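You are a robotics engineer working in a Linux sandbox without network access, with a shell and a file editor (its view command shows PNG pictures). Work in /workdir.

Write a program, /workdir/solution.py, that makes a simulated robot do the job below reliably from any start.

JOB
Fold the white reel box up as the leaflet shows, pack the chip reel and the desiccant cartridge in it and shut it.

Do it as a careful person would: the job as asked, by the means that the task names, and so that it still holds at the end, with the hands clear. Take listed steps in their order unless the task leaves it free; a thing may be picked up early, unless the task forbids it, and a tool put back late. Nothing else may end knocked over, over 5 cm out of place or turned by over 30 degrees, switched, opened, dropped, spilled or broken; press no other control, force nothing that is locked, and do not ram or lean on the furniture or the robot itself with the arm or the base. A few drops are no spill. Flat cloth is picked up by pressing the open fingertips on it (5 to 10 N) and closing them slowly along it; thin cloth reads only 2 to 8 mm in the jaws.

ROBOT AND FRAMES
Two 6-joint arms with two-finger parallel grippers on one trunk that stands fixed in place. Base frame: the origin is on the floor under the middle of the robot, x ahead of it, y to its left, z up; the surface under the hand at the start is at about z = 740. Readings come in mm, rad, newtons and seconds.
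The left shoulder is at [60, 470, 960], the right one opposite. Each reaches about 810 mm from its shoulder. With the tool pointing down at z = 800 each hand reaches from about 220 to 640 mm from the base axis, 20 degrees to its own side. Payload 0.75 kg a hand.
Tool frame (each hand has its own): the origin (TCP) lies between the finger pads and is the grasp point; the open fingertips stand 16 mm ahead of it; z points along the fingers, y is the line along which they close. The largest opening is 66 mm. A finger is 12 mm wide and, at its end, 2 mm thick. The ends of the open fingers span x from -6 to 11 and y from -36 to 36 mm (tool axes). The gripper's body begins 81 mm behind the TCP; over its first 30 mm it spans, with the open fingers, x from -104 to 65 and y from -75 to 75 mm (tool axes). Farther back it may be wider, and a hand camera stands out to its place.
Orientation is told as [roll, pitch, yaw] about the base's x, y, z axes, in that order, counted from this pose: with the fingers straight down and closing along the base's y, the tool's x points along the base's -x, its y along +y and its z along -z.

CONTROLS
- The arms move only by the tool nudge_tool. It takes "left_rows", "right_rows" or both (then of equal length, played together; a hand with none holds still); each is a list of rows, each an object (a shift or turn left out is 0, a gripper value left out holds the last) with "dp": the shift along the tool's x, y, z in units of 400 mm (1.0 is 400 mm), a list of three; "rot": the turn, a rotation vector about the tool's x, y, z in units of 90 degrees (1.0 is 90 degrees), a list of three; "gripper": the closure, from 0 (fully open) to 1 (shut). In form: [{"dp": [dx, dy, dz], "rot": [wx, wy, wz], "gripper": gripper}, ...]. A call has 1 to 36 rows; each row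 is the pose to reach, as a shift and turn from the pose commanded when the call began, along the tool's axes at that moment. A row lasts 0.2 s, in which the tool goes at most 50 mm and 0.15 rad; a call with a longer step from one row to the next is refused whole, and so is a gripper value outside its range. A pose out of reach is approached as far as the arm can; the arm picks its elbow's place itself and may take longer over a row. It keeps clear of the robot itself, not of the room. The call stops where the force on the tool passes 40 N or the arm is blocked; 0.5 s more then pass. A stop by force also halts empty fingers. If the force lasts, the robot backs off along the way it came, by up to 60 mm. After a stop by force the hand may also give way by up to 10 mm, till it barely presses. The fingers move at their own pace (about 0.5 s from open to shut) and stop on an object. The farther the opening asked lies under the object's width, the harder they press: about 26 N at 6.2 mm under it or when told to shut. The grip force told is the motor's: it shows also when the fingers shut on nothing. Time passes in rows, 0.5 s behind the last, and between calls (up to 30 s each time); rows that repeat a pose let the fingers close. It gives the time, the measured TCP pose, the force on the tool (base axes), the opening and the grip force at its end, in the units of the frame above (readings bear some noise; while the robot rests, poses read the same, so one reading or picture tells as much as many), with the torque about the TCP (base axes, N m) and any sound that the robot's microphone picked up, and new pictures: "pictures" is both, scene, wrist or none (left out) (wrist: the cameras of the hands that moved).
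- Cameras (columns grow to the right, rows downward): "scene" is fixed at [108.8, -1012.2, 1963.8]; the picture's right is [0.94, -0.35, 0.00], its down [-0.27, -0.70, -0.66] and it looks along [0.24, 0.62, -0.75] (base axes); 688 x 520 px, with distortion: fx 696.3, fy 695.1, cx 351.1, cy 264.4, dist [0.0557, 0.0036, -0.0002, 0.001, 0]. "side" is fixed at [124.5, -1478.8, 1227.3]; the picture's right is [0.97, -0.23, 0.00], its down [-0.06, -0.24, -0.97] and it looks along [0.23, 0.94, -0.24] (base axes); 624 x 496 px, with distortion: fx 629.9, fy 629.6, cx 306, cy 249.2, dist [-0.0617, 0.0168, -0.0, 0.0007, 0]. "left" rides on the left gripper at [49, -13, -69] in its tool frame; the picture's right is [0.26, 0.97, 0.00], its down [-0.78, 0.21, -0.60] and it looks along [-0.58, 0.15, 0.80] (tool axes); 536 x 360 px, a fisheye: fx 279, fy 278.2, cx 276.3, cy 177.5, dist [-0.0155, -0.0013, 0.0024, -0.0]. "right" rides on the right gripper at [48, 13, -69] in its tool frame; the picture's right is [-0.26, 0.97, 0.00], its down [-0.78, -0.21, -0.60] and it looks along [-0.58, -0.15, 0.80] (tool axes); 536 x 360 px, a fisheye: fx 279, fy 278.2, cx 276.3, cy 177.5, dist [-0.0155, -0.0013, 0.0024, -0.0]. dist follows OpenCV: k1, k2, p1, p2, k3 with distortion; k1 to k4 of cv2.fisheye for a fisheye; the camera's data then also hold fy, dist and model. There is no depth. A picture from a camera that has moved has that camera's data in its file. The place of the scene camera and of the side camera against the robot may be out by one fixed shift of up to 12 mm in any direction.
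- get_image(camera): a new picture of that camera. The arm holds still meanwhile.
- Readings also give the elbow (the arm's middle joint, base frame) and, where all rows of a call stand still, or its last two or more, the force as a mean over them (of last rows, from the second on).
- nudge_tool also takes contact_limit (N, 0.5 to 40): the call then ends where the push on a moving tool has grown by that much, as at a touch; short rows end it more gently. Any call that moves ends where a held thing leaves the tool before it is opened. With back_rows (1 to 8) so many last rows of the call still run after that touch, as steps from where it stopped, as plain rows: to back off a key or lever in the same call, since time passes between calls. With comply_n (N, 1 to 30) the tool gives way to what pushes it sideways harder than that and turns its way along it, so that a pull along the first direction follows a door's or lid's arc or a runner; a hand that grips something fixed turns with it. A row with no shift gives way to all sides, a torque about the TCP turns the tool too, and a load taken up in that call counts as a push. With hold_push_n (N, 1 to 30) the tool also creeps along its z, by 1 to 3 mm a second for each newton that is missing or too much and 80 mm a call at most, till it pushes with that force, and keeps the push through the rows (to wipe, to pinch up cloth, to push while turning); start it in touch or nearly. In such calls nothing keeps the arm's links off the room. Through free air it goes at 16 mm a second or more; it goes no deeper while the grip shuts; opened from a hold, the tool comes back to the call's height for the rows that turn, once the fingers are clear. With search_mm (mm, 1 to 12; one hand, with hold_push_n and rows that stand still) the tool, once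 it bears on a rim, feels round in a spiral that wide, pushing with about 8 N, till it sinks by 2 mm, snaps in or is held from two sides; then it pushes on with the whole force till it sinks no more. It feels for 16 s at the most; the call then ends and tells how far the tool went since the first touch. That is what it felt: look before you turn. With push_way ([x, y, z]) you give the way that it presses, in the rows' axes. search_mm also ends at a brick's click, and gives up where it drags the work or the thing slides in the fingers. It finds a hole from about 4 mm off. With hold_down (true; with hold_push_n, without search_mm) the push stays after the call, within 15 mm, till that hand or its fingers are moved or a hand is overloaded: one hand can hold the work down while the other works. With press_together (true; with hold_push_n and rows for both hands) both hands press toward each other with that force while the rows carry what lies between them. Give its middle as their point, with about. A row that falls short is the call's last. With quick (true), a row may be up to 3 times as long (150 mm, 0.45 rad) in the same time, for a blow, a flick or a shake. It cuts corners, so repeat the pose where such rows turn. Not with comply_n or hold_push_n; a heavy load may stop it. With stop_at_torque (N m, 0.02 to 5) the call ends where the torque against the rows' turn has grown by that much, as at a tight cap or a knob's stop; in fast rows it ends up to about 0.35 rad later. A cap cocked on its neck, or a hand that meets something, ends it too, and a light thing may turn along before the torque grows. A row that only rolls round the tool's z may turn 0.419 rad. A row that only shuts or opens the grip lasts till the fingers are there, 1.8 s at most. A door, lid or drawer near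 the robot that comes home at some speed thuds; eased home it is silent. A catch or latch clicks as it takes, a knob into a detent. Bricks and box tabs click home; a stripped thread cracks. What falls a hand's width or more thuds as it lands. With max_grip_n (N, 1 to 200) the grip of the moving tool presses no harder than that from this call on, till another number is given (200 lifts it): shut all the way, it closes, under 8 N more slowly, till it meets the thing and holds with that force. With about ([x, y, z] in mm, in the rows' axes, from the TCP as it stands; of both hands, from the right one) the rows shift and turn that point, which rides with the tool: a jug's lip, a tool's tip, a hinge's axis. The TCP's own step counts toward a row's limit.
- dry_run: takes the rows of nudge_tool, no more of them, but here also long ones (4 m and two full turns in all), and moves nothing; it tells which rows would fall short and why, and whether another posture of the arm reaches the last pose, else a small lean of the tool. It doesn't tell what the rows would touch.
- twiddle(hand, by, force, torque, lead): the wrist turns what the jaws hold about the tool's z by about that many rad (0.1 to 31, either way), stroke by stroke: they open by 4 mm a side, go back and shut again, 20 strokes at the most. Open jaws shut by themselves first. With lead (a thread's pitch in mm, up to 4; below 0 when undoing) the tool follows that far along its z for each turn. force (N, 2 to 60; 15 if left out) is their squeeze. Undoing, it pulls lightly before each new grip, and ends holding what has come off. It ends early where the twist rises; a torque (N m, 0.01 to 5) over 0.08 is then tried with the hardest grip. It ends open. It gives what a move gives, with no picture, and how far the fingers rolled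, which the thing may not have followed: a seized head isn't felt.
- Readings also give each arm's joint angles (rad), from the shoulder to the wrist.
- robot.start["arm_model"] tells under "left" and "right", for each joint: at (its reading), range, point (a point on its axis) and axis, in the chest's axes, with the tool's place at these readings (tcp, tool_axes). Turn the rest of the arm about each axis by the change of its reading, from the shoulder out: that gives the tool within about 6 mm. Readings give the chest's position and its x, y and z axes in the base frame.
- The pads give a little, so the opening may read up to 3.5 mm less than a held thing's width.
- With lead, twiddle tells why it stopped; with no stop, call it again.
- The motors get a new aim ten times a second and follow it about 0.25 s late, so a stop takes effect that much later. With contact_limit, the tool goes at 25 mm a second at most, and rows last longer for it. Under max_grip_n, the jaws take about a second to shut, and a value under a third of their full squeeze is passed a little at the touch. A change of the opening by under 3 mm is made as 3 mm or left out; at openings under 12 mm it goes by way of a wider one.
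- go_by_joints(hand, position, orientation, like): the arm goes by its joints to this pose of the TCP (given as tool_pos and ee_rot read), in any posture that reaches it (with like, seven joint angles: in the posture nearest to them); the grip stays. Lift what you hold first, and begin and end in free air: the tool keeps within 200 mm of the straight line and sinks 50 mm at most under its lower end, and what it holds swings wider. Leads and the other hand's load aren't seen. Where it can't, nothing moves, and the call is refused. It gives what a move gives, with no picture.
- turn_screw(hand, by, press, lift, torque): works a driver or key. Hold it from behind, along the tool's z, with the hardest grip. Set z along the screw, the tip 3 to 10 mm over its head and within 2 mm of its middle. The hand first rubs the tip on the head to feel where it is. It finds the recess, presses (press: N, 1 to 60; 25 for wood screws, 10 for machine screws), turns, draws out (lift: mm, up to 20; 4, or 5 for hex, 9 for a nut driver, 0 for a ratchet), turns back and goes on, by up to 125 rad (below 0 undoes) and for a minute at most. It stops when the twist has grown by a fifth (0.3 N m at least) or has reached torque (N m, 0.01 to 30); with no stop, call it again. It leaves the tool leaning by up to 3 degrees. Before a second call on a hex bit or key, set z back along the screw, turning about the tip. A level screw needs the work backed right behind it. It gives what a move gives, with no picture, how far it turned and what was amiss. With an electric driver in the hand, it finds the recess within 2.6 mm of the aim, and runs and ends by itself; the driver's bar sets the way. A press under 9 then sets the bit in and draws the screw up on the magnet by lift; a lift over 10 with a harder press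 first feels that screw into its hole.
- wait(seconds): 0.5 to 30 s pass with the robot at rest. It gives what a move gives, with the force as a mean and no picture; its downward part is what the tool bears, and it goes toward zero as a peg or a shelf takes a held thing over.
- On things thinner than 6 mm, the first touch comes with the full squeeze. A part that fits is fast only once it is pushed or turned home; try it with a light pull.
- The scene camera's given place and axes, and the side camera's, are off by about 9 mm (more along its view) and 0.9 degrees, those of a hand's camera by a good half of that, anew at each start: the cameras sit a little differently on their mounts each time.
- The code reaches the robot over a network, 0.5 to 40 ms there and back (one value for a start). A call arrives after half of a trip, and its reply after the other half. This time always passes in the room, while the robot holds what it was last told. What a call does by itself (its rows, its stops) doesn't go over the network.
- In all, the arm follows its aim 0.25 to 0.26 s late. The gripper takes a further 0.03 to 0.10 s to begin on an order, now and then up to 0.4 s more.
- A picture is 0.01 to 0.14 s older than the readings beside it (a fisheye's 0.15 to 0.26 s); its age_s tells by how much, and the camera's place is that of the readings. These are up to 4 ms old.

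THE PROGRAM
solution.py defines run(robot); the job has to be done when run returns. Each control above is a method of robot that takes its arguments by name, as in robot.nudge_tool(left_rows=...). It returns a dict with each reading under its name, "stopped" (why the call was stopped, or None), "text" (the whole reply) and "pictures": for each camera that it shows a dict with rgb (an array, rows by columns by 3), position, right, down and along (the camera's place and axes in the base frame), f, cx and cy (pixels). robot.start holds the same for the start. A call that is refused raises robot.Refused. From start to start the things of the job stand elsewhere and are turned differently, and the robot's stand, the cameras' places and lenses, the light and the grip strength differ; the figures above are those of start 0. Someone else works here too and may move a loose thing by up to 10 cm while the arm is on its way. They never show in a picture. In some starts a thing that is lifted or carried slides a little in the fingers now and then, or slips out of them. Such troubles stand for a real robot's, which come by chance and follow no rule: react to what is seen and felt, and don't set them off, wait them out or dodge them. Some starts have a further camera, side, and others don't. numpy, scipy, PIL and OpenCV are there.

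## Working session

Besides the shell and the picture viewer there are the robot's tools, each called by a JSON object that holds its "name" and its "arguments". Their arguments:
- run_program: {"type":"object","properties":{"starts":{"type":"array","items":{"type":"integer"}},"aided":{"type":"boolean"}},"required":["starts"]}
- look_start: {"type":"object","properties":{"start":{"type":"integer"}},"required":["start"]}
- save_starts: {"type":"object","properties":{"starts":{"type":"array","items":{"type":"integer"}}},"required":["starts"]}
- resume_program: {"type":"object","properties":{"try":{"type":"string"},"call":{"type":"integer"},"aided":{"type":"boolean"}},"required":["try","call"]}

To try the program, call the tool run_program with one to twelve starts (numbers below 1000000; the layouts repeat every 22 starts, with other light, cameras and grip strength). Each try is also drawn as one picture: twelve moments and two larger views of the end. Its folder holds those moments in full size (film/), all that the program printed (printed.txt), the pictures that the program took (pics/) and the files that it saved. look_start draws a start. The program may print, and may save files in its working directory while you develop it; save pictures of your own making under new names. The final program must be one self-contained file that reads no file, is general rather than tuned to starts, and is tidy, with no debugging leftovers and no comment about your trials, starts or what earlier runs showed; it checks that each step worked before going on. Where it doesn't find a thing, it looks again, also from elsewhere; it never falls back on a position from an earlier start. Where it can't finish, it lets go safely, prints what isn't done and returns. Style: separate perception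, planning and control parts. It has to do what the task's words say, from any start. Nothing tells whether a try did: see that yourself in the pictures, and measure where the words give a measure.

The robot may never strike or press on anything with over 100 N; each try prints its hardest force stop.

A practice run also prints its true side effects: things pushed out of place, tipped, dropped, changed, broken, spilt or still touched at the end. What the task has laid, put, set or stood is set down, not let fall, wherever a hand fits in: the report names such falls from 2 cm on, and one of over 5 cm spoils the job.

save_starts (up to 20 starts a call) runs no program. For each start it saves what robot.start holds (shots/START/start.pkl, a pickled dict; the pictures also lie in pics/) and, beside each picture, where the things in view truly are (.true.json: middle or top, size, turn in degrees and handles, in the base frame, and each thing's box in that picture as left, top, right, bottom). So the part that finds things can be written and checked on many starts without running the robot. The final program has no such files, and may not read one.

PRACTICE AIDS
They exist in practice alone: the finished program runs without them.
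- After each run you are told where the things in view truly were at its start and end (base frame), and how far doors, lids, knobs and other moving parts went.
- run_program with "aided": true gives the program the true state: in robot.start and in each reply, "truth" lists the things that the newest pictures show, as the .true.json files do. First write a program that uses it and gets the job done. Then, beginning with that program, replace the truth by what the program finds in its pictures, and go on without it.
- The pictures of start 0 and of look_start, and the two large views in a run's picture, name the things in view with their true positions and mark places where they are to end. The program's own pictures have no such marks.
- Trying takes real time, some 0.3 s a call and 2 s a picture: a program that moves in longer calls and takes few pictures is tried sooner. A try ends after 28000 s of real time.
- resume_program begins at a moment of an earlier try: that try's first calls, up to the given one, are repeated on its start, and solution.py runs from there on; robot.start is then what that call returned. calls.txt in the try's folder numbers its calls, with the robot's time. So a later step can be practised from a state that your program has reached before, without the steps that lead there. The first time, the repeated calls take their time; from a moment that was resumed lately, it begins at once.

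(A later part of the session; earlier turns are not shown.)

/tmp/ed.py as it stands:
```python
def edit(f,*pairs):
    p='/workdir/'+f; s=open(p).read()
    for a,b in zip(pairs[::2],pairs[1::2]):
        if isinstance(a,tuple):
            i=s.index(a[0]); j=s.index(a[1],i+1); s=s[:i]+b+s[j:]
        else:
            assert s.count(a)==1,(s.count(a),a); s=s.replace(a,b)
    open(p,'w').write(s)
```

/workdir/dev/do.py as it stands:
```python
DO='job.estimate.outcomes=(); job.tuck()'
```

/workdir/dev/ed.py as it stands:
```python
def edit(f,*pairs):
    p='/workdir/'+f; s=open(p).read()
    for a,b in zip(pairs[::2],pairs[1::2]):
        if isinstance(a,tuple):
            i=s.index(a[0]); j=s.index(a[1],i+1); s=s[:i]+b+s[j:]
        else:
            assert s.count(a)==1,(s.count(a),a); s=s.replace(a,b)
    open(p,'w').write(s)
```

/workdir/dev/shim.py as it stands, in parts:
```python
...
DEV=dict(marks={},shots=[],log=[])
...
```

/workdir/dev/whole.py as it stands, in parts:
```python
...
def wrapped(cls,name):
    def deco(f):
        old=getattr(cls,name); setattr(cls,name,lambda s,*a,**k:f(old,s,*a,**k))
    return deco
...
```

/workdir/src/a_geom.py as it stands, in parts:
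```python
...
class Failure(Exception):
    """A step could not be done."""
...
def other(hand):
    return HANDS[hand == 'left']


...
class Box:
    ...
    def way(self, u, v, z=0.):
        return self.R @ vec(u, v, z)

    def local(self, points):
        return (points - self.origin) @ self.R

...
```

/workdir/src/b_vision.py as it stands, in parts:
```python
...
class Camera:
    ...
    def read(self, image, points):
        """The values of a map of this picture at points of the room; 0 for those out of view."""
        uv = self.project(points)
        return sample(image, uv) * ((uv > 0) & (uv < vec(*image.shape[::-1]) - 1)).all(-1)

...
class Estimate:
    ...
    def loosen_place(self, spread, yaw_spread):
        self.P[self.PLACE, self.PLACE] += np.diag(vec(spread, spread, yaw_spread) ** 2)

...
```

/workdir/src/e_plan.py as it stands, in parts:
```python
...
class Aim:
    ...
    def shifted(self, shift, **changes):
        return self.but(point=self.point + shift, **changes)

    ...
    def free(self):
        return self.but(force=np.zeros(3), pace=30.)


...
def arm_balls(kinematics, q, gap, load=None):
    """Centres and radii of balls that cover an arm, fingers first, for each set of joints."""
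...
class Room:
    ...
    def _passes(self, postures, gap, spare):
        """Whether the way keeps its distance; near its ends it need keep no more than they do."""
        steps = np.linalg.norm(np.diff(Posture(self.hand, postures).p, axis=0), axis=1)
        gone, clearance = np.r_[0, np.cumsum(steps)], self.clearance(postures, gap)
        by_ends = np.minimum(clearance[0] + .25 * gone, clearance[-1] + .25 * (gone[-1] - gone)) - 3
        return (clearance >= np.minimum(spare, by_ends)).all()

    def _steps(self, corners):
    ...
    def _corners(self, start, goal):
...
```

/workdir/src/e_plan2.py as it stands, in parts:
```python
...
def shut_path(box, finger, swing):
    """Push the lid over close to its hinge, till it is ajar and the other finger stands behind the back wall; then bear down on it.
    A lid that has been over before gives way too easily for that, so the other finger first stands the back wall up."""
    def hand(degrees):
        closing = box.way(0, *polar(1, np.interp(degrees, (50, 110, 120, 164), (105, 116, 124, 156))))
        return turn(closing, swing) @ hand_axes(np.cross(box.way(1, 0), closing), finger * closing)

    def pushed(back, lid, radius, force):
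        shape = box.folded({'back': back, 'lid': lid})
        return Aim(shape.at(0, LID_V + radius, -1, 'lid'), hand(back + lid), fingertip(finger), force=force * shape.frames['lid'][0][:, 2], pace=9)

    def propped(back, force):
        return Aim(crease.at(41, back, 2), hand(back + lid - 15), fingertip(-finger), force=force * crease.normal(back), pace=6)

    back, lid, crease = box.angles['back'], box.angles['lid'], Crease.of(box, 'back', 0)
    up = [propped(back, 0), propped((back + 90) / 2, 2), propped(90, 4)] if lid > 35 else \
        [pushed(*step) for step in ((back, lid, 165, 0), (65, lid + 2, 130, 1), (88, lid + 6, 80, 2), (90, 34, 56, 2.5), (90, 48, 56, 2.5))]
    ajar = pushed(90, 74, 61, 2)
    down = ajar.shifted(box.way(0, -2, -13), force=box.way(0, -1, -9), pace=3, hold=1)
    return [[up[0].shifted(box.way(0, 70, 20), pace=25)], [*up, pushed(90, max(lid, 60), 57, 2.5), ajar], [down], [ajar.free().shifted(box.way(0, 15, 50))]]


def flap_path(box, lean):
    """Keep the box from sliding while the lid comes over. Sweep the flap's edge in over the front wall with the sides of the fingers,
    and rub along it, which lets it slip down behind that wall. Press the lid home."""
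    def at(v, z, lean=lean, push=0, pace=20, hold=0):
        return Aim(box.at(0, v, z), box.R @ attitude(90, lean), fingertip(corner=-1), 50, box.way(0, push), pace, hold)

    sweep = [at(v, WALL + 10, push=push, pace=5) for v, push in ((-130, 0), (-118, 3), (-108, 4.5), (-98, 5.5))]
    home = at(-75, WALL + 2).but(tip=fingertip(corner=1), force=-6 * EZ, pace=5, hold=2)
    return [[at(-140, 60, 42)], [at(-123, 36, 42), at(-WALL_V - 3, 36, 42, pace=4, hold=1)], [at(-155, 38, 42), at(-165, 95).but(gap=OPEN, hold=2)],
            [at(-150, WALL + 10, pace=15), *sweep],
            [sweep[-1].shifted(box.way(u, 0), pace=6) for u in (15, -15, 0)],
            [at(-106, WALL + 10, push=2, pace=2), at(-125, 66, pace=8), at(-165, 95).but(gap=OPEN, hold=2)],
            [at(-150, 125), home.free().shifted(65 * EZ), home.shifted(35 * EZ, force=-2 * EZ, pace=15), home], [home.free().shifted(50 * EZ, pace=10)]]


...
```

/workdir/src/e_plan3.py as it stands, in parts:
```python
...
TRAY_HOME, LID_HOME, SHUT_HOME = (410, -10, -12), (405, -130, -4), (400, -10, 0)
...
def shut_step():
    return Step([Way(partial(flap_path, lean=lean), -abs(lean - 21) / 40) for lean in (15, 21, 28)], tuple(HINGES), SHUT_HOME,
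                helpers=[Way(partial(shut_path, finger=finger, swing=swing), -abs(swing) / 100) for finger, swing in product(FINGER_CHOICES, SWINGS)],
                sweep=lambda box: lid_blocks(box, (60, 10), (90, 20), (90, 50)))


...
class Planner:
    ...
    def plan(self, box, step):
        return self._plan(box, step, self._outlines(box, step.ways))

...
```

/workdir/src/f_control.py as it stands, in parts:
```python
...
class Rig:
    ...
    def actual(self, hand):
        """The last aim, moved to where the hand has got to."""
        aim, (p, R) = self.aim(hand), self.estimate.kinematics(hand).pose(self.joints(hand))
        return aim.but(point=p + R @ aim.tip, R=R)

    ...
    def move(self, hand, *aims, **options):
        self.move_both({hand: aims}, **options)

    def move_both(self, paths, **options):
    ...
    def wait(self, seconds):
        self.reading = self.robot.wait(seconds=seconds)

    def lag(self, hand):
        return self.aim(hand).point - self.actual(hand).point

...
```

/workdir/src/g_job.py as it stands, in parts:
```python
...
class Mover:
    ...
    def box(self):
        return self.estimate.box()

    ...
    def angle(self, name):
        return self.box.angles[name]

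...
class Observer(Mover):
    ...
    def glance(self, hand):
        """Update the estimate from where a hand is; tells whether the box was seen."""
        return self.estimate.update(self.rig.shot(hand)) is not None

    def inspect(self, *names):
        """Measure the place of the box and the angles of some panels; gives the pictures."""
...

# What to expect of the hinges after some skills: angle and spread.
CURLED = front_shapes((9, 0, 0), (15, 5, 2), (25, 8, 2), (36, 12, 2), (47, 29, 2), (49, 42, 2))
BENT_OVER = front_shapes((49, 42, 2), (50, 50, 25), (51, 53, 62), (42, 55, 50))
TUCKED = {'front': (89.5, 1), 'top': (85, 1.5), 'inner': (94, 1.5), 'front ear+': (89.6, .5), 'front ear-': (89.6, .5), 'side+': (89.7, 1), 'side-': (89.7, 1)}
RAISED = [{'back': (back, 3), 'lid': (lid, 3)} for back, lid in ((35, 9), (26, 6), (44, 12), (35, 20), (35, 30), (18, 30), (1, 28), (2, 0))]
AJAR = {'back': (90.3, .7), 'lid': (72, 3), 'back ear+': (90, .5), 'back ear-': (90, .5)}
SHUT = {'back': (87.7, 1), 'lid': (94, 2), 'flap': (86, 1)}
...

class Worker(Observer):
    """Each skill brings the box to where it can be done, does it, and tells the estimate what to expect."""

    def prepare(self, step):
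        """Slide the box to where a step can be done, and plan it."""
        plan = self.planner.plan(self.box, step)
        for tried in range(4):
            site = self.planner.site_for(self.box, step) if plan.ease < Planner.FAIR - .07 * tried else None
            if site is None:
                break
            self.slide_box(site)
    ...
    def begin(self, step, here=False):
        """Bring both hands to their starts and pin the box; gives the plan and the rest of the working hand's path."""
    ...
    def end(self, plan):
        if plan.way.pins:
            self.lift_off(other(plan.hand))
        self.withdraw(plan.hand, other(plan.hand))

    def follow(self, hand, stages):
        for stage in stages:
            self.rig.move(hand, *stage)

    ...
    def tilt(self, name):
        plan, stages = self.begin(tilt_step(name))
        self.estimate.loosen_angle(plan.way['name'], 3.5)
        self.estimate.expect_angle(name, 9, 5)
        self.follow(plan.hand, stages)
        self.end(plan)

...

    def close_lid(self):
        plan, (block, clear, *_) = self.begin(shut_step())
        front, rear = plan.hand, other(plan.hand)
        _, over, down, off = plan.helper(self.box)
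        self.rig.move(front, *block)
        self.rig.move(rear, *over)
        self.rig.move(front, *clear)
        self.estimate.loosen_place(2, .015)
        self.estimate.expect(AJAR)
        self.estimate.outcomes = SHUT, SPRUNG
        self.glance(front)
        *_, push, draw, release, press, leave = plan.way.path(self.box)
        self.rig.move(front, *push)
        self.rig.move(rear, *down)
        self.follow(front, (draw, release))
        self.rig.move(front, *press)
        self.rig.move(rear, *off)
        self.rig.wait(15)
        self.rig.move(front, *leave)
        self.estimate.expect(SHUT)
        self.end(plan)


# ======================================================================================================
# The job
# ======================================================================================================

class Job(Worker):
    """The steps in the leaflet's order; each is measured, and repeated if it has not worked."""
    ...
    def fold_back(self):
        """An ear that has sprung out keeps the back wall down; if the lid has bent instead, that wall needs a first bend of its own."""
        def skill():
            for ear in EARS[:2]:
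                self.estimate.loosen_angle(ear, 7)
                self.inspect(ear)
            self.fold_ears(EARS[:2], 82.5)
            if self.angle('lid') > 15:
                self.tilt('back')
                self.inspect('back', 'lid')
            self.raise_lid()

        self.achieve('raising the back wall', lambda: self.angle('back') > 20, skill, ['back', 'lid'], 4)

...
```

View /workdir/runs/107_start6/film.png

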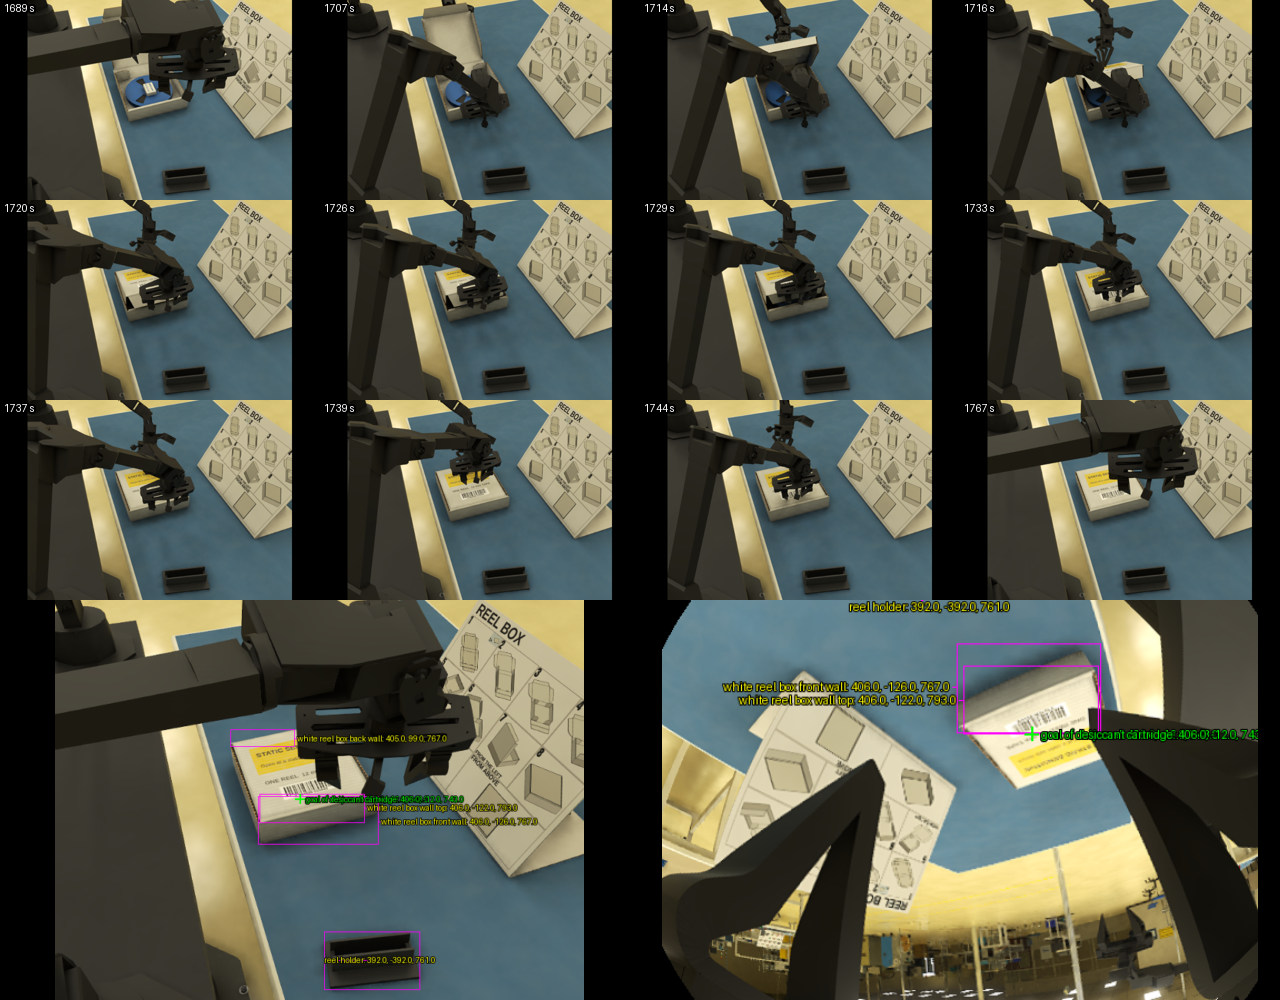

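```bash
cd /workdir && python3 - <<'E'
exec(open('/workdir/dev/ed.py').read())
edit('src/e_plan2.py', '''    down = ajar.shifted(box.way(0, -2, -13), force=box.way(0, -1, -9), pace=3, hold=1)
''', '''    down = [ajar.shifted(box.way(0, -2, -13), force=box.way(0, -1, -force), pace=2) for force in (3, 6, 9, 9)]
''', "ajar], [down], [ajar", "ajar], down, [ajar",
"((-130, 0), (-118, 3), (-108, 4.5), (-98, 5.5))", "((-130, 0), (-118, 3), (-108, 4.5), (-98, 5))",
"[sweep[-1].shifted(box.way(u, 0), pace=6) for u in (15, -15, 0)]", "[sweep[-1].shifted(box.way(u, 0, 2), pace=5) for u in (-18, 18, -12, 0)]")
edit('src/g_job.py', ("AJAR = {", "\n\nclass Worker"), '''AJAR = {'back': (90.3, .7), 'lid': (75, 3), 'back ear+': (90, .5), 'back ear-': (90, .5)}
SHUT = {'back': (87.7, 1), 'lid': (94, 1.5), 'flap': (86, 1)}
SPRUNG = [shape | {'flap': (60, 10)} for shape in lid_shapes((50, 50), (42, 44), (38, 30), (38, 18), (35, 9), (60, 53), (72, 56), (84, 66), (86, 77))]
''', ("RAISED = [", "AJAR ="), '''RAISED = lid_shapes((35, 9), (26, 6), (44, 12), (35, 20), (35, 30), (18, 30), (1, 28), (2, 0))
''', '''

# What to expect of the hinges''', '''

def lid_shapes(*shapes):
    return [{'back': (back, 3), 'lid': (lid, 3)} for back, lid in shapes]


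# What to expect of the hinges''',
("    def close_lid(self):", "\n\n# ====="), '''    def close_lid(self):
        plan, (block, clear, *_) = self.begin(shut_step())
        front, rear = plan.hand, other(plan.hand)
        _, over, downs, off = plan.helper(self.box)
        self.rig.move(front, *block)
        self.estimate.outcomes = SPRUNG
        self.rig.move(rear, *over)
        self.rig.move(front, *clear)
        if self.rig.lag(rear)[2] < -8:
            raise Failure('the lid does not go down')
        self.estimate.loosen_place(2, .015)
        self.estimate.outcomes = AJAR,
        self.glance(front)
        self.estimate.outcomes = SHUT, *SPRUNG
        *_, sweep, rub, release, press, leave = plan.way.path(self.box)
        self.rig.move(front, *sweep)
        for down in downs:
            self.rig.move_both({front: rub, rear: [down]})
            if self.rig.lag(rear)[2] > -5:
                break
        else:
            raise Failure('the flap does not go in')
        self.follow(front, (release, press))
        self.rig.move(rear, *off)
        self.rig.wait(15)
        self.rig.move(front, *leave)
        self.end(plan)
''')
E
cat > dev/t2.py <<'E'
@wrapped(Rig,'move_both')
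def _(old,s,paths,**k):
    try: old(s,paths,**k)
    finally:
        if globals().get('TRACE'):
            j=DEV['job']; print(*['%s %s lag%s F%s'%(h[0],j.box.local(s.actual(h).point).round(),(s.lag(h)@j.box.R).round(),np.round(s.reading[h+'_ft_force'])) for h in paths],file=open('peek.txt','a'))
def trial(robot,job):
    DEV['job']=job; exec(DO)
E
echo "DO='job.shut()'; TRACE=1; SYNC=False" > dev/do.py; dev/mk "do free whole t2" 100_start6 698; sed -n '/^def locate_box/,/^def /p' src/c_find.py
```

```text
call 698
def locate_box(estimate, shots, views, nearby):
    """Try the likeliest sites of the box on some shots and keep the one that fits best; tells whether any did."""
    sites = estimate.box().site + grid((-150, 150, 15), (-150, 150, 15), (-.9, .9, .1)) if nearby else \
        grid((250, 650, 25), (-475, 475, 25), (-np.pi, 3, np.pi / 18))
    best, most = None, 150
    for site in likely_sites(views, box_shape(estimate.shapes(estimate.box())[0]), sites, 4):
        trial = copy.deepcopy(estimate)
        trial.expect_place(*site, 20, .08)
        fits = [trial.update(shot) for shot in sorted(shots, key=lambda shot: -len(Edges(trial.box(), trial.camera(shot)[0]).points))]
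        matched = sum(fit.count() for fit in fits if fit)
        if matched > most:
            best, most = trial, matched
    if best:
        estimate.x, estimate.P, estimate.outcomes = best.x, best.P, ()
    return best is not None
```

{"name": "resume_program", "arguments": {"try": "100_start6", "call": 698, "aided": true}}

```text
start 6: the program ran to its end; ended at 1839 s after 24 calls; force stops 1, the hardest at 47 N; side effects: none; picture: runs/108_start6/film.png
truly, at the start (base frame, mm): white reel box middle [459.0, -12.0, 741.0], turned -5.0 degrees; chip reel middle [393.0, -392.0, 835.0], turned -12.0 degrees; white reel box inside top [459.0, -11.0, 743.0], turned -5.0 degrees; desiccant cartridge middle [471.0, 480.0, 748.0], turned 122.0 degrees; white reel box left back ear middle [341.0, 136.0, 741.0], turned to 0.0 degrees (shut 90.0, open 0.0); white reel box left lid wing middle [363.0, 271.0, 741.0], turned to 0.0 degrees (shut 90.0, open 0.0); white reel box back wall middle [472.0, 124.0, 741.0], turned to -0.0 degrees (shut 90.0, open 0.0); white reel box lid middle [485.0, 256.0, 741.0], turned to 0.0 degrees (shut 90.0, open 0.0); white reel box left side middle [327.0, 0.0, 741.0], turned to 0.0 degrees (shut 90.0, open 0.0); white reel box left front ear middle [315.0, -137.0, 741.0], turned to 0.0 degrees (shut 90.0, open 0.0); white reel box front wall middle [446.0, -149.0, 741.0], turned to -0.0 degrees (shut 90.0, open 0.0); white reel box wall top middle [443.0, -178.0, 741.0], turned to -0.0 degrees (shut 90.0, open 0.0); white reel box inner wall middle [441.0, -206.0, 741.0], turned to 0.0 degrees (shut 90.0, open 0.0); white reel box lid flap middle [497.0, 383.0, 741.0], turned to 0.0 degrees (shut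 90.0, open 0.0); white reel box right back ear middle [603.0, 111.0, 741.0], turned to 0.0 degrees (shut 90.0, open 0.0); white reel box right lid wing middle [607.0, 247.0, 741.0], turned to 0.0 degrees (shut 90.0, open 0.0)
truly, at the end (base frame, mm): white reel box middle [412.0, -10.0, 741.0], turned 1.0 degrees; chip reel middle [411.0, -9.0, 752.0], turned -44.0 degrees; reel holder middle [392.0, -392.0, 761.0], turned -102.0 degrees; white reel box wall top middle [414.0, -119.0, 792.0], turned to 93.9 degrees (shut 90.0, open 0.0); white reel box front wall middle [414.0, -122.0, 767.0], turned to 89.5 degrees (shut 90.0, open 0.0); white reel box inner wall middle [414.0, -115.0, 767.0], turned to 85.3 degrees (shut 90.0, open 0.0); white reel box lid flap middle [414.0, -111.0, 765.0], turned to 85.6 degrees (shut 90.0, open 0.0); white reel box back wall middle [411.0, 102.0, 767.0], turned to 87.6 degrees (shut 90.0, open 0.0); white reel box left back ear middle [332.0, 97.0, 767.0], turned to 89.4 degrees (shut 90.0, open 0.0)
truly, parts that move: white reel box left back ear turns from 90 (shut) to 0 (open) degrees: 0 at the start, 0 to 90.1 on the way, 89.4 at the end; white reel box left lid wing turns from 90 (shut) to 0 (open) degrees: 0 at the start, 0 to 88 on the way, 88 at the end; white reel box back wall turns from 90 (shut) to 0 (open) degrees: -0 at the start, -0 to 90.5 on the way, 87.6 at the end; white reel box lid turns from 90 (shut) to 0 (open) degrees: 0 at the start, 0 to 94.2 on the way, 94.1 at the end; white reel box left side turns from 90 (shut) to 0 (open) degrees: 0 at the start, 0 to 89.6 on the way, 89.6 at the end; white reel box left front ear turns from 90 (shut) to 0 (open) degrees: 0 at the start, 0 to 0 on the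 way, 0 at the end; white reel box front wall turns from 90 (shut) to 0 (open) degrees: -0 at the start, -0 to 90.5 on the way, 89.5 at the end; white reel box wall top turns from 90 (shut) to 0 (open) degrees: -0 at the start, -0 to 93.9 on the way, 93.9 at the end
shutting the lid: no clear way for the left hand
```

```bash
cd /workdir && dev/pk 30; python3 dev/lg.py '108_start*' | cut -c1-200
```

```text
r [-1 -139 56] lag[1 -1 4] F[4 2 -2]
r [1 -116 34] lag[-1 2 2] F[-6 -5 4]
l [1 55 71] lag[-1 -1 1] F[-7 7 2]
r [0 -165 96] lag[-0 -0 -1] F[-0 0 -6]
r [-1 -95 60] lag[1 -3 1] F[-8 -9 -1]
r [-1 -99 61] lag[1 1 2] F[-12 -14 1] l [8 55 63] lag[-8 -2 -4] F[-1 4 8]
r [1 -163 95] lag[-1 -2 -0] F[8 5 -5]
r [-2 -78 49] lag[2 3 5] F[-2 -3 9]
l [-0 72 124] lag[0 -2 -2] F[10 -9 -4]
r [-2 -74 104] lag[2 -1 -0] F[0 1 -6]
l [12 94 178] lag[-1 0 1] F[2 -2 -6]
===== 108_start6
#698 close_lid {0.73 r l21} !!no clear way for the left hand => 94/94?
```

```bash
cd /workdir && sed -n '/^class Room/,$p' src/e_plan.py
```

```text
class Room:
    """What one arm has to keep clear of: blocks, the work, and balls that cover the other arm."""

    def __init__(self, kinematics, blocks, work):
        self.hand, self.kinematics, self.other_arm, self.load = kinematics.hand, kinematics, None, None
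        self.blocks, self.work = [KEEP_OUT, MAST, *blocks], work

    def beside(self, other_arm, load=None):
        room = copy.copy(self)
        room.other_arm, room.load = other_arm, load
        return room

    def swept(self, p, R, gap):
        """Balls that cover the arm at all of these poses."""
        centres, radii = arm_balls(self.kinematics, self.kinematics.joints(p, R)[0], gap)
        return centres.reshape(-1, 3), np.tile(radii, len(p))

    def clearance(self, q, gap, touching=False):
        """The least distance to anything; touching fingers may meet the table and come close to the work."""
        centres, radii = arm_balls(self.kinematics, q, gap, self.load)
        fingers = touching * (np.arange(len(radii)) < FINGERS)
        near = np.min([centres[..., 2] - TABLE - CARD + 99 * fingers] + [block.distance(centres) + 10 * fingers for block in self.work]
                      + [block.distance(centres) for block in self.blocks], 0)
        if self.other_arm:
            others, other_radii = self.other_arm
            squares = (centres ** 2).sum(-1)[..., None] + (others ** 2).sum(-1) - 2 * centres @ others.T
            near = np.minimum(near, (np.sqrt(abs(squares)) - other_radii).min(-1))
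        return (near - radii).min(-1)

    def ease_of(self, p, R, gap):
        """How comfortably the arm follows paths (along the last axis): over 0 where it can, 1 with room to spare."""
        q, margin = self.kinematics.joints(p, R)
        ease = np.minimum((margin - .04) / .25, (q[..., 4] - .4) / .35).min(-1)
        ease = np.where(abs(np.diff(q, axis=-2)).max((-1, -2), initial=0) > 1.5, -1, ease)
        fair = ease > -.3
        clearance = self.clearance(q[fair], np.broadcast_to(gap, margin.shape)[fair], touching=True)
        ease[fair] = np.minimum(ease[fair], (clearance.min(-1) - 4) / 28)
        return np.minimum(ease, 1)

    def ease(self, aims):
        return self.ease_of(*(part[None] for part in stacked(aims)))[0]

    def _passes(self, postures, gap, spare):
        """Whether the way keeps its distance; near its ends it need keep no more than they do."""
        steps = np.linalg.norm(np.diff(Posture(self.hand, postures).p, axis=0), axis=1)
        gone, clearance = np.r_[0, np.cumsum(steps)], self.clearance(postures, gap)
        by_ends = np.minimum(clearance[0] + .25 * gone, clearance[-1] + .25 * (gone[-1] - gone)) - 3
        return (clearance >= np.minimum(spare, by_ends)).all()

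    def _steps(self, corners):
        postures = [corners[0]]
        for a, b in zip(corners, corners[1:]):
            fine = Posture(self.hand, np.linspace(a, b, 7))
            length = max(np.linalg.norm(np.diff(fine.p, axis=0), axis=1).max() / 38,
                         np.linalg.norm(rotvec(np.swapaxes(fine.R[1:], 1, 2) @ fine.R[:-1]), axis=1).max() / .125)
            postures += list(np.linspace(a, b, int(np.ceil(6 * length)) + 1)[1:])
        return np.array(postures)

    def _raised(self, q, height):
        """A posture with the hand higher, drawn in as far as the arm needs."""
        p, R = self.kinematics.pose(q)
        inward = unit((SHOULDER[self.hand] - p) * vec(1, 1, 0))
        for share in (0, .3, .6, 1):
            raised, margin = self.kinematics.joints(p + height * (EZ + share * inward), R)
            if margin > 0 and abs(raised - q).max() < 1.5:
                return raised
        return q

    def _corners(self, start, goal):
        yield [start, goal]
        for height in (40, 80, 130, 190, 260):
            yield [start, self._raised((start + goal) / 2, height), goal]
            yield [start, self._raised(start, height), self._raised(goal, height), goal]
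        rng = np.random.default_rng(0)
        for _ in range(150):
            a, b = self._raised(start, rng.uniform(30, 220)), self._raised(goal, rng.uniform(30, 220))
            middle = (a + b) / 2 + rng.normal(size=6) * vec(.35, .35, .3, .3, .3, .7)
            if joint_margin(middle) > 0:
                yield [start, a, middle, b, goal]

    def way(self, start, goal, gap, spare=25.):
        """Joint angles, row by row, on a clear way between two postures."""
        for room in (spare, spare / 2):
            for corners in self._corners(start, goal):
                postures = self._steps(corners)
                if self._passes(postures, gap, room):
                    return list(postures[1:])
        raise Unreachable(f'no clear way for the {self.hand} hand')
```

```bash
cd /workdir && cat src/e_plan3.py
```

```text
# ======================================================================================================
# Planning: the steps, and the ways to do each
# ======================================================================================================

FINGER_CHOICES, SWINGS = (1, -1), (0, -12, 12, -24, 24)
WALLS, EARS = ('side+', 'side-', 'front'), ('back ear+', 'back ear-', 'front ear+', 'front ear-')
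EYE, GAZE = vec(49, 0, -69), unit(vec(-.35, 0, .94))

# Notches (u, v) of the blank in which a fingertip can push it, and the way that each is open without a hold from the opposite one
NOTCHES = np.array(_symmetric([(113.5, -179.5), (108.5, 378), (131, 176)]))
ESCAPES = np.array(_symmetric([(0, 0), (.93, -.37), (0, 0)]))

# Sites (x, y, degrees) around which both arms reach the tray, the lid, or a box that is nearly shut
TRAY_HOME, LID_HOME, SHUT_HOME = (410, -10, -12), (405, -130, -4), (400, -10, 0)


@dataclass
class Way:
    """One way to do a step: its path for a box, how much it is liked, where (u, v) the other hand may pin the box,
    and where the hand needs the table under it."""
    path: partial
    liking: float = 0.
    pins: list = ()
    feet: list = ()

    def outline(self, box):
        """A few poses that stand for the whole path."""
        return stacked([aim for stage in self.path(box) for aim in stage[::-3][::-1]])

    def __getitem__(self, key):
        return self.path.keywords[key]


@dataclass
class Step:
    """The ways to do a step and the panels that they touch. The other hand either takes one of the helpers' ways,
    or pins the box with some force (u, v, z) and opening. Sweep gives the blocks that the card moves through."""
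    ways: list
    touches: tuple
    home: tuple = TRAY_HOME
    pin_force: tuple = (0, 0, -15)
    pin_gap: float = OPEN
    helpers: list = ()
    sweep: partial = None
    hands: tuple = HANDS


def sign_of(name):
    return -1 if name.endswith('-') else 1


def roll_step(name):
    """Give the front a first bend by lifting its edge, or a side by lifting the blank at the opposite edge."""
    if name == 'front':
        return front_step(partial(roll_path, name=name, along=0, span=FRONT_EDGE - WALL_V, top=53, push=3.5), -2)
    s = sign_of(name)
    path = partial(roll_path, name=sided('side', -s), span=2 * SIDE_U + WALL, top=34, push=6.5)
    ways = [Way(partial(path, along=along, finger=finger, swing=swing), -abs(swing) / 100,
                [(s * 137, np.clip(along + shift, -70, 70)) for shift in (0, -40, 40)], [(-s * 166, along)])
            for along, finger, swing in product((-85, -40, 0, 40, 85), FINGER_CHOICES, SWINGS)]
    return Step(ways, (sided('side', -s),), pin_force=(-3.5 * s, 0, -15), sweep=partial(tipped_blocks, pinned=name, degrees=36))


def tilt_step(name):
    """Give a panel a first bend, by tipping the box about its crease."""
    s, kind = sign_of(name), name.rstrip('+-')
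    walls, alongs, pins, top, share, gap, home = {
        'side': ([sided('side', -s)], (-70, 0, 70), [(s * 137, v) for v in (0, -60, 60)], 45, 1, OPEN, TRAY_HOME),
        'front': (['side+', 'side-'], (20, 60), [(u, -142) for u in (0, -50, 50)], 42, 1, 20, TRAY_HOME),
        'back': (['side+', 'side-'], (-20, -60), [(u, 142) for u in (0, -50, 50)], 42, 1, 20, TRAY_HOME),
        'wing': ([sided('side', -s)], (-20, 60), [(s * 128, v) for v in (270, 240, 310)], 45, 1, 30, LID_HOME),
        'flap': (['front'], (-50, 0, 50), [(u, 402) for u in (0, -50, 50)], 45, .5, 30, LID_HOME)}[kind]
    ways = [Way(partial(tilt_path, name=wall, along=along, finger=finger, swing=swing, pinned=name, top=top, share=share), -abs(swing) / 200, pins)
            for wall, along, finger, swing in product(walls, alongs, FINGER_CHOICES, (0, -15, 15, -30, 30))]
    return Step(ways, tuple(walls), home, (0, 0, -8), gap, sweep=partial(tipped_blocks, pinned=name, degrees=top))


def fold_step(name, final):
    s, kind = sign_of(name), name.rstrip('+-')
    places = {'side': [(v, [(-s * u, np.clip(v, -65, 65)) for u in (20, 60)]) for v in (-85, -40, 0, 40, 85)],
              'wing': [(v, [(-s * u, max(v - back, 200)) for back in (0, 50) for u in (0, 50)]) for v in (230, 280, 330)],
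              'flap': [(u, [(u, v) for v in (280, 250, 225)]) for u in (-55, 0, 55)]}[kind]
    ways = [Way(partial(fold_path, name=name, along=along, finger=finger, swing=swing, final=final, lean=lean),
                -abs(swing) / 100 + (lean - 14) / 40, pins)
            for (along, pins), finger, swing, lean in product(places, FINGER_CHOICES, SWINGS, (8, 14))]
    return Step(ways, (name,), TRAY_HOME if kind == 'side' else LID_HOME, (*3 * vec(*PANELS[name][2]), -14))


def ear_step(name, final):
    ways = [Way(partial(ear_path, name=name, heading=heading, lean=lean, finger=finger, final=final), -lean / 50,
                [(0, -PANELS[name][2][1] * v) for v in (20, 55)])
            for (heading, lean), finger in product([(0, 0), *product(range(0, 360, 45), (10, 20))], FINGER_CHOICES)]
    return Step(ways, (PANELS[name][0],), pin_force=(0, 0, -10))


def front_step(path, brace):
    ways = [Way(partial(path, finger=finger, swing=swing), -abs(swing) / 100, [(u, v) for v in (40, 10) for u in (0, -40, 40)])
            for finger, swing in product(FINGER_CHOICES, SWINGS)]
    return Step(ways, ('front', 'front ear+', 'front ear-'), pin_force=(0, brace, -15))


def seat_step():
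    return Step([Way(partial(seat_path, finger=finger, lean=lean), -abs(lean) / 30) for finger, lean in product(FINGER_CHOICES, (0, -6, 6))], WALLS)


def raise_step(flat):
    ways = [Way(partial(raise_path, along=along, finger=finger, swing=swing, flat=flat), -abs(swing) / 150, [(along, v) for v in (-40, -65)])
            for along, finger, swing in product((-40, 0, 40), FINGER_CHOICES, SWINGS)]
    return Step(ways, ('back',), LID_HOME, (0, 0, -9), sweep=lambda box: lid_blocks(box, (25, 5), (55, 10), (90, 0), (90, 26)))


def lay_step(name, hand):
    if name == 'reel':
        ways = [Way(partial(lay_reel_path, heading=heading, finger=finger)) for heading, finger in product((45, 135), FINGER_CHOICES)]
    else:
        ways = [Way(partial(lay_cartridge_path, heading=heading, finger=finger, lean=lean), -abs(lean) / 100)
                for heading, finger, lean in product(range(0, 180, 30), FINGER_CHOICES, (0, -15, 15))]
    return Step(ways, WALLS, SHUT_HOME, hands=(hand,))


def nudge_step(heading, off, goal):
    return Step([Way(partial(nudge_reel_path, heading=heading, finger=finger, off=off, goal=goal)) for finger in FINGER_CHOICES], WALLS, SHUT_HOME)


def shut_step():
    return Step([Way(partial(flap_path, lean=lean), -abs(lean - 21) / 40) for lean in (15, 21, 28)], tuple(HINGES), SHUT_HOME,
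                helpers=[Way(partial(shut_path, finger=finger, swing=swing), -abs(swing) / 100) for finger, swing in product(FINGER_CHOICES, SWINGS)],
                sweep=lambda box: lid_blocks(box, (60, 10), (90, 20), (90, 50)))


def carry_step(walls, site):
    return Step([Way(partial(carry_path, name=wall, along=along, finger=finger, swing=swing, site=site), -abs(swing) / 200 - abs(along) / 400)
                 for wall, along, finger, swing in product(walls, (-60, 0, 60), FINGER_CHOICES, (0, -20, 20, -40, 40))], walls)


# ======================================================================================================
# Planning: which hand does a step and how, what the other hand does, and where the box has to stand
# ======================================================================================================

@dataclass
class Plan:
    """The helper gives the other hand's path for a box."""
    ease: float = -np.inf
    hand: str = None
    way: Way = None
    helper: partial = None


def thing_blocks(name, site):
    """The room that a thing takes up."""
    R = about_z(site[2])
    holder = [((0, 0, TABLE), R, (62, 35, 42))]
    parts = {'reel': [((0, 0, REEL_HEIGHT + 20), R, (90, 10, 70)), *holder], 'holder': holder,
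             'cartridge': [((0, 0, TABLE), R, CARTRIDGE * vec(1, 1, 2))],
             'leaflet': [((0, 0, 872), R @ turn(EY, -54), (166, 212, 5)), ((60, 0, TABLE), R, (140, 225, 20))]}
    return [Block(placed(vec(*centre)[None], site)[0], axes, vec(*half)) for centre, axes, half in parts[name]]


def home_site(box, home):
    """A home, mirrored for a box that has its lid to the right."""
    x, y, yaw = home[0], home[1] * np.sign(np.cos(box.yaw)), np.radians(home[2] if np.cos(box.yaw) > 0 else 180 - home[2])
    return vec(x, y, box.yaw + wrap(yaw - box.yaw))


def edge_points(box):
    table = EDGE_TABLE[::4]
    return box.place(np.c_[table[:, :2], np.zeros(len(table))], table[:, 4].astype(int))


def rest_aim(hand):
    side = np.sign(SHOULDER[hand][1])
    return Aim(vec(390, side * 370, 1060), attitude(-side * 75, 24))


def survey_aims(hand):
    side = np.sign(SHOULDER[hand][1])
    return [Aim(vec(x, side * y, 1075), attitude(side * heading, 0)) for x, y, heading in ((410, 340, 60), (340, 190, -15), (390, 170, -95))]


class Attitudes:
    """Attitudes of a hand, by heading (away from its shoulder), lean and roll, and how much each is liked."""

    def __init__(self, headings, leans):
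        angles = grid(headings, leans, (0, 270, 90))
        self.R = np.array([attitude(*row) for row in angles])
        self.liking = -abs(angles[:, 0]) / 500 - abs(angles[:, 1] - 15) / 200 - angles[:, 2] % 180 / 250


REACHING, SLIDING = Attitudes((-75, 75, 25), (6, 46, 10)), Attitudes((-180, 150, 30), (6, 16, 10))


class Stances:
    """Attitudes for one hand at some points of the table; those at the first points are liked more."""

    def __init__(self, hand, points, attitudes=REACHING):
        outward = np.arctan2(*(points - SHOULDER[hand]).T[1::-1])
        self.R = (about_z(outward)[:, None] @ attitudes.R).reshape(-1, 3, 3)
        self.index = np.repeat(np.arange(len(points)), len(attitudes.R))
        self.points, self.liking = points[self.index], np.tile(attitudes.liking, len(points)) - .07 * self.index

    def presses(self, gap, shifts):
        """For each attitude, the poses that press at some shifts from its point."""
        tips, gaps = pressing_tip(self.R, gap)
        p = (self.points - np.einsum('nij,nj->ni', self.R, tips))[:, None] + shifts
        return p, np.broadcast_to(self.R[:, None], (*p.shape, 3)), np.broadcast_to(gaps[:, None], p.shape[:2])


class Planner:
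    """Knows the things on the table (name: site) and its near edge, and chooses among the ways to do a step."""
    FAIR, GOOD = .2, .5

    def __init__(self, estimate):
        self.estimate, self.things, self.edge = estimate, {}, vec(300, 0)

    def blocks(self, but=None):
        return [block for name, site in self.things.items() if name != but for block in thing_blocks(name, site)]

    def room(self, hand, box, touches=(), but=None):
        return Room(self.estimate.kinematics(hand), self.blocks(but), sum((raised_blocks(shape, touches) for shape in self.estimate.shapes(box)), []))

    def support(self, points):
        """How far points lie within the table's edge."""
        return points[..., 0] - self.edge[0] - self.edge[1] * points[..., 1]

    def space(self, points):
        """How far sets of points keep from the robot's platform and the things."""
        return np.min([block.distance(points).min(-1) for block in (PLATFORM, *self.blocks())], 0)

    def plan(self, box, step):
        return self._plan(box, step, self._outlines(box, step.ways))

    @staticmethod
    def _outlines(box, ways):
        p, R, gap = map(np.array, zip(*(way.outline(box) for way in ways)))
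        return box.local(p), box.R.T @ R, gap

    def _plan(self, box, step, outlines, least=-.3):
        swept = step.sweep(box) if step.sweep else []
        limit = min((self.space(np.vstack([block.points() for block in swept])) - 3) / 15, 1) if swept else 1
        if limit < least:
            return Plan()
        p, R, gap = outlines[0] @ box.R.T + box.origin, box.R @ outlines[1], outlines[2]
        rooms = {hand: self.room(hand, box, step.touches) for hand in step.hands}
        rated = [(ease, hand, i) for hand in step.hands for i, ease in enumerate(np.minimum(rooms[hand].ease_of(p, R, gap), limit))
                 if ease > least and all(self.support(box.at(*foot)) > 0 for foot in step.ways[i].feet)]
        best, merit, known = Plan(), -np.inf, {}
        for ease, hand, i in sorted(rated, key=lambda r: -r[0] - step.ways[r[2]].liking)[:25]:
            way, helper = step.ways[i], None
            if ease + way.liking > merit and (way.pins or step.helpers):
                arm = rooms[hand].swept(p[i], R[i], gap[i])
                helper_ease, helper = self._helper(other(hand), box, step, arm) if step.helpers else \
                    self._pin(other(hand), box, step, way.pins, swept, arm, known)
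                ease = min(ease, helper_ease)
            if ease + way.liking > merit and ease > least:
                best, merit = Plan(ease, hand, way, helper), ease + way.liking
        return best

    def _helper(self, hand, box, step, arm):
        room = self.room(hand, box, step.touches).beside(arm)
        eases = room.ease_of(*map(np.array, zip(*(way.outline(box) for way in step.helpers))))
        best = np.argmax(eases + [way.liking for way in step.helpers])
        return eases[best], step.helpers[best].path

    def _pin(self, hand, box, step, spots, swept, arm, known):
        """The most comfortable way to press on one of some spots beside the other arm, and its ease."""
        key = hand, tuple(spots)
        if key not in known:
            room, stances = self.room(hand, box), Stances(hand, np.array([box.at(*spot, CARD) for spot in spots]))
            room.blocks += swept
            poses = stances.presses(step.pin_gap, np.outer((35, 0), EZ))
            known[key] = room, stances, poses, np.where(self.support(stances.points) > 0, room.ease_of(*poses), -np.inf)
        room, stances, poses, alone = known[key]
        chosen = np.argsort(-alone - stances.liking)[:60]
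        eases = np.minimum(alone[chosen], room.beside(arm).ease_of(*(part[chosen, 1:] for part in poses)))
        best = np.argmax(eases + stances.liking[chosen])
        return 1.5 * eases[best], partial(pin_path, spot=spots[stances.index[chosen[best]]], R=stances.R[chosen[best]],
                                          force=step.pin_force, gap=step.pin_gap)

    def free_sites(self, box, home):
        """Sites to which the box can slide straight from here, the nearest to a home first."""
        home = home_site(box, home)
        sites = home + grid((-72, 108, 18), (-225, 225, 25), (-.5, .875, .125)) * vec(1, 1, np.sign(np.cos(box.yaw)))
        apart = lambda site: np.linalg.norm((sites - site) * vec(1.6, 1, 250), axis=1)
        sites = sites[np.argsort(apart(home) + .4 * apart(box.site))]
        rim = edge_points(box.placed(0, 0, 0))
        now = self.space(placed(rim, box.site))
        for site in sites[(self.support(sites) > 75) & (apart(box.site) > 12)]:
            if self.space(placed(rim, site)) > 18 and self.space(placed(rim, np.linspace(box.site, site, 8))).min() > min(now - 1, 12):
                yield site

    def site_for(self, box, step):
        """A site where the step is easier than here, if there is one."""
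        outlines = self._outlines(box, step.ways)
        best, ease = None, max(self._plan(box, step, outlines).ease + .1, -.1)
        for tried, site in enumerate(islice(self.free_sites(box, step.home), 500)):
            if ease > self.GOOD - tried / 1000:
                break
            plan = self._plan(box.placed(*site), step, outlines, ease)
            if plan.way:
                best, ease = site, plan.ease
        return best

    def drag(self, box, site):
        """Paths on which the fingertips, in opposite notches of the blank, slide it to another site; and their ease."""
        tracks = np.array([[box.placed(*between).at(*notch) for between in np.linspace(box.site, site, 5)] for notch in NOTCHES])
        ways, options = unit(np.gradient(tracks, axis=1) + 2 * EZ) * vec(1, 1, 0), {}
        tracks += ways * np.linspace(0, 4, 5)[:, None]
        holds = np.minimum(self.support(tracks).min(1) / 15 - .5, 1 - 6 * ((ways @ box.R)[..., :2] * ESCAPES[:, None]).sum(2).max(1))
        for hand in HANDS:
            room, stances = self.room(hand, box), Stances(hand, tracks[:, 2], SLIDING)
            p, R, gap = stances.presses(0, (tracks - tracks[:, 2:3])[stances.index])
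            digging = Posture(hand, room.kinematics.joints(p, R)[0]).digging(tracks[stances.index], ways[stances.index]).max(1)
            eases = np.minimum(room.ease_of(p, R, gap), (.62 - digging) * 2).reshape(len(tracks), -1)
            eases = np.minimum(eases + SLIDING.liking / 4, holds[:, None])
            options[hand] = [(row.max(), drag_path(track, R[row.argmax()]))
                             for row, track, R in zip(eases, tracks, stances.R.reshape(len(tracks), -1, 3, 3))]
        pairs = [(min(options['left'][i][0], options['right'][j][0]), options['left'][i][1], options['right'][j][1])
                 for i, j in np.argwhere((NOTCHES[:, None] * NOTCHES < 0).all(2))]
        for ease, left, right in sorted(pairs, key=lambda pair: -pair[0])[:30]:
            if all(self.room('left', box).beside(self.room('right', box).swept(*stacked([b]))).ease([a]) > min(ease, .3) - .01 for a, b in zip(left, right)):
                return ease, {'left': left, 'right': right}
        return -np.inf, None

    def take(self, box, name):
        """The best way to take a thing; its path is made from the thing's site."""
        ways = [Way(partial(take_reel_path, slant=slant, finger=finger), -abs(slant) / 100)
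                for slant, finger in product((0, -15, 15, -30, 30), FINGER_CHOICES)] if name == 'reel' else \
            [Way(partial(take_cartridge_path, finger=finger, lean=lean), -abs(lean) / 100) for finger, lean in product(FINGER_CHOICES, (0, -15, 15))]
        outlines = [np.array(part) for part in zip(*(way.outline(self.things[name]) for way in ways))]
        plans = [Plan(ease, hand, way) for hand in HANDS for way, ease in zip(ways, self.room(hand, box, but=name).ease_of(*outlines))]
        return max(plans, key=lambda plan: plan.ease + plan.way.liking)

    def parking(self, box, is_bare):
        """A site for the cartridge out of the blank's way, unless it is there already."""
        needed = np.vstack([edge_points(box.placed(*between)) for turned in (-.15, .25)
                            for between in np.linspace(box.site, home_site(box, TRAY_HOME) + turned * EZ, 4)])
        now = self.things['cartridge']
        sites = np.vstack([now, grid((300, 620, 20), (-660, 660, 20), (0, 0, 1))])
        room = np.linalg.norm(sites[:, None, :2] - needed[:, :2], axis=2).min(1)
        around = placed(np.array([(x, y, TABLE) for x, y in ring(55) + ring(20, count=4)]), sites)
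        clear = np.min([block.distance(around).min(1) for block in self.blocks('cartridge')], 0) > 70
        near = np.linalg.norm((sites - SHOULDER[self.take(box, 'cartridge').hand])[:, :2], axis=1) < 540
        merit = np.where(is_bare(around).all(1) & clear & near, np.minimum(room, 150) - np.linalg.norm((sites - now)[:, :2], axis=1) / 20, 0)
        return sites[np.argmax(merit)] if room[0] < 60 and merit.max() > room[0] + 15 else None

    def set_down(self, box, hand, site):
        paths = [put_cartridge_path(vec(*site[:2], TABLE), about_z(site[2]), finger, 0) for finger in FINGER_CHOICES]
        return max(paths, key=lambda path: self.room(hand, box).ease(sum(path, [])))

    def order_of_sides(self, box):
        """The far side first, unless the near one is much easier to begin with."""
        far, near = WALLS[:2] if np.cos(box.yaw) > 0 else WALLS[1::-1]

        def best_ease(step):
            site = None if self.plan(box, step).ease > self.FAIR else self.site_for(box, step)
            return self.plan(box if site is None else box.placed(*site), step).ease

        ease = best_ease(roll_step(far))
        return (far, near) if ease > .1 or ease > best_ease(roll_step(near)) - .1 else (near, far)

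    def _gazes(self, box, hand, point, distance):
        """Aims at which a hand's camera sees a point clear of the fingers, their lines of sight, and their ease."""
        tip, R = EYE + distance * GAZE, Stances(hand, point[None]).R
        return [Aim(point, axes, tip) for axes in R], R @ GAZE, self.room(hand, box).ease_of((point - R @ tip)[:, None], R[:, None], OPEN)

    def viewpoints(self, box, name):
        """For each hand, the better one first, the aim from which it sees best how far a panel is folded."""
        point, motion = box.at(*np.mean(PANELS[name][3], 0), 0, name), box.frames[name][0][:, 2] * (name != 'base')
        options = []
        for hand in HANDS:
            aims, sight, ease = self._gazes(box, hand, point, 250)
            merit = 2 * np.minimum(ease, .5) + np.minimum(np.linalg.norm(np.cross(sight, motion), axis=1), .8) - .3 * sight[:, 2] + REACHING.liking / 10
            options.append((merit.max(), hand, aims[merit.argmax()]))
        return [(hand, aim) for merit, hand, aim in sorted(options, key=lambda option: -option[0]) if merit > .8]

    def close_looks(self, box, hand):
        """Aims from which a hand sees the blank in postures that differ much."""
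        options = []
        for u, v in product((-90, 90), (-110, 110, 260)):
            aims, _, ease = self._gazes(box, hand, box.at(u, v), 200)
            options += [aim for aim, easy in zip(aims, ease > .6) if easy]
        joints = self.estimate.kinematics(hand).joints(*stacked(options)[:2])[0] * vec(2, 2, 2, 1, 2, .5)
        chosen = [np.argmin(np.linalg.norm(joints - joints.mean(0), axis=1))]
        for _ in range(3):
            chosen.append(np.argmax(np.linalg.norm(joints[:, None] - joints[chosen], axis=2).min(1)))
        return [options[i] for i in sorted(chosen, key=lambda i: joints[i, 5])]
```

```bash
cd /workdir && python3 - <<'E'
exec(open('/workdir/dev/ed.py').read())
edit('src/e_plan.py', '''        """Joint angles, row by row, on a clear way between two postures."""
        for room in (spare, spare / 2):
            for corners in self._corners(start, goal):
                postures = self._steps(corners)
                if self._passes(postures, gap, room):
                    return list(postures[1:])
''', '''        """Joint angles, row by row, on a clear way between two postures. At a pinch, card cannot be where the arm is."""
        pinched, (centres, radii) = copy.copy(self), arm_balls(self.kinematics, start, gap)
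        pinched.work = [block for block in self.work if (block.distance(centres) > radii).all()]
        for room, distance in ((self, spare), (self, spare / 2), (pinched, spare / 2)):
            for corners in islice(self._corners(start, goal), 6 * (room is pinched), None):
                postures = self._steps(corners)
                if room._passes(postures, gap, distance):
                    return list(postures[1:])
''')
edit('src/g_job.py', ("    def close_lid(self):", "\n\n# ====="), '''    def tuck_flap(self, plan, downs):
        """With the lid held ajar, get the flap behind the front wall; tells whether the lid has then sunk under the hand on it."""
        front, rear = plan.hand, other(plan.hand)
        self.estimate.loosen_place(2, .015)
        self.estimate.outcomes = AJAR,
        self.glance(front)
        self.estimate.outcomes = SHUT, *SPRUNG
        *_, sweep, rub, release, _, _ = plan.way.path(self.box)
        self.rig.move(front, *sweep)
        for down in downs:
            self.rig.move_both({front: rub, rear: [down]})
            if self.rig.lag(rear)[2] > -5.5:
                break
        self.rig.move(front, *release)
        return self.rig.lag(rear)[2] > -6.5

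    def close_lid(self):
        plan, (block, clear, *_) = self.begin(shut_step())
        front, rear = plan.hand, other(plan.hand)
        behind, over, downs, off = plan.helper(self.box)
        self.rig.move(front, *block)
        self.estimate.outcomes = SPRUNG
        self.rig.move(rear, *over)
        self.rig.move(front, *clear)
        if self.rig.lag(rear)[2] < -8 or not self.tuck_flap(plan, downs):
            self.rig.move(rear, over[-1].free(), over[-2].free(), *behind)
            raise Failure('the lid does not go down')
        *_, press, leave = plan.way.path(self.box)
        self.rig.move(front, *press)
        self.rig.move(rear, *off)
        self.rig.wait(15)
        self.rig.move(front, *leave)
        self.estimate.outcomes = SHUT, SPRUNG[-2]
        self.end(plan)
        self.estimate.outcomes = SHUT, *SPRUNG
''', '''        """An ear that has sprung out keeps the back wall down; if the lid has bent instead, that wall needs a first bend of its own."""''',
'''        """An ear that has sprung out would keep the back wall down."""''', '''            if self.angle('lid') > 15:
                self.tilt('back')
                self.inspect('back', 'lid')
''', '')
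edit('src/e_plan3.py', """        'back': (['side+', 'side-'], (-20, -60), [(u, 142) for u in (0, -50, 50)], 42, 1, 20, TRAY_HOME),\n""", '')
E
dev/mk "free whole"; timeout 550 python3 dev/fake.py 6 2>&1 | tail -5 | cut -c1-200; cat dev/free.py | head -20
```

```text
step 3
achieve:2479 < fold_front:2534 < trial:2735 sol.Failure: rolling the front wall in did not work
cpu 8 s
SYNC=False
```

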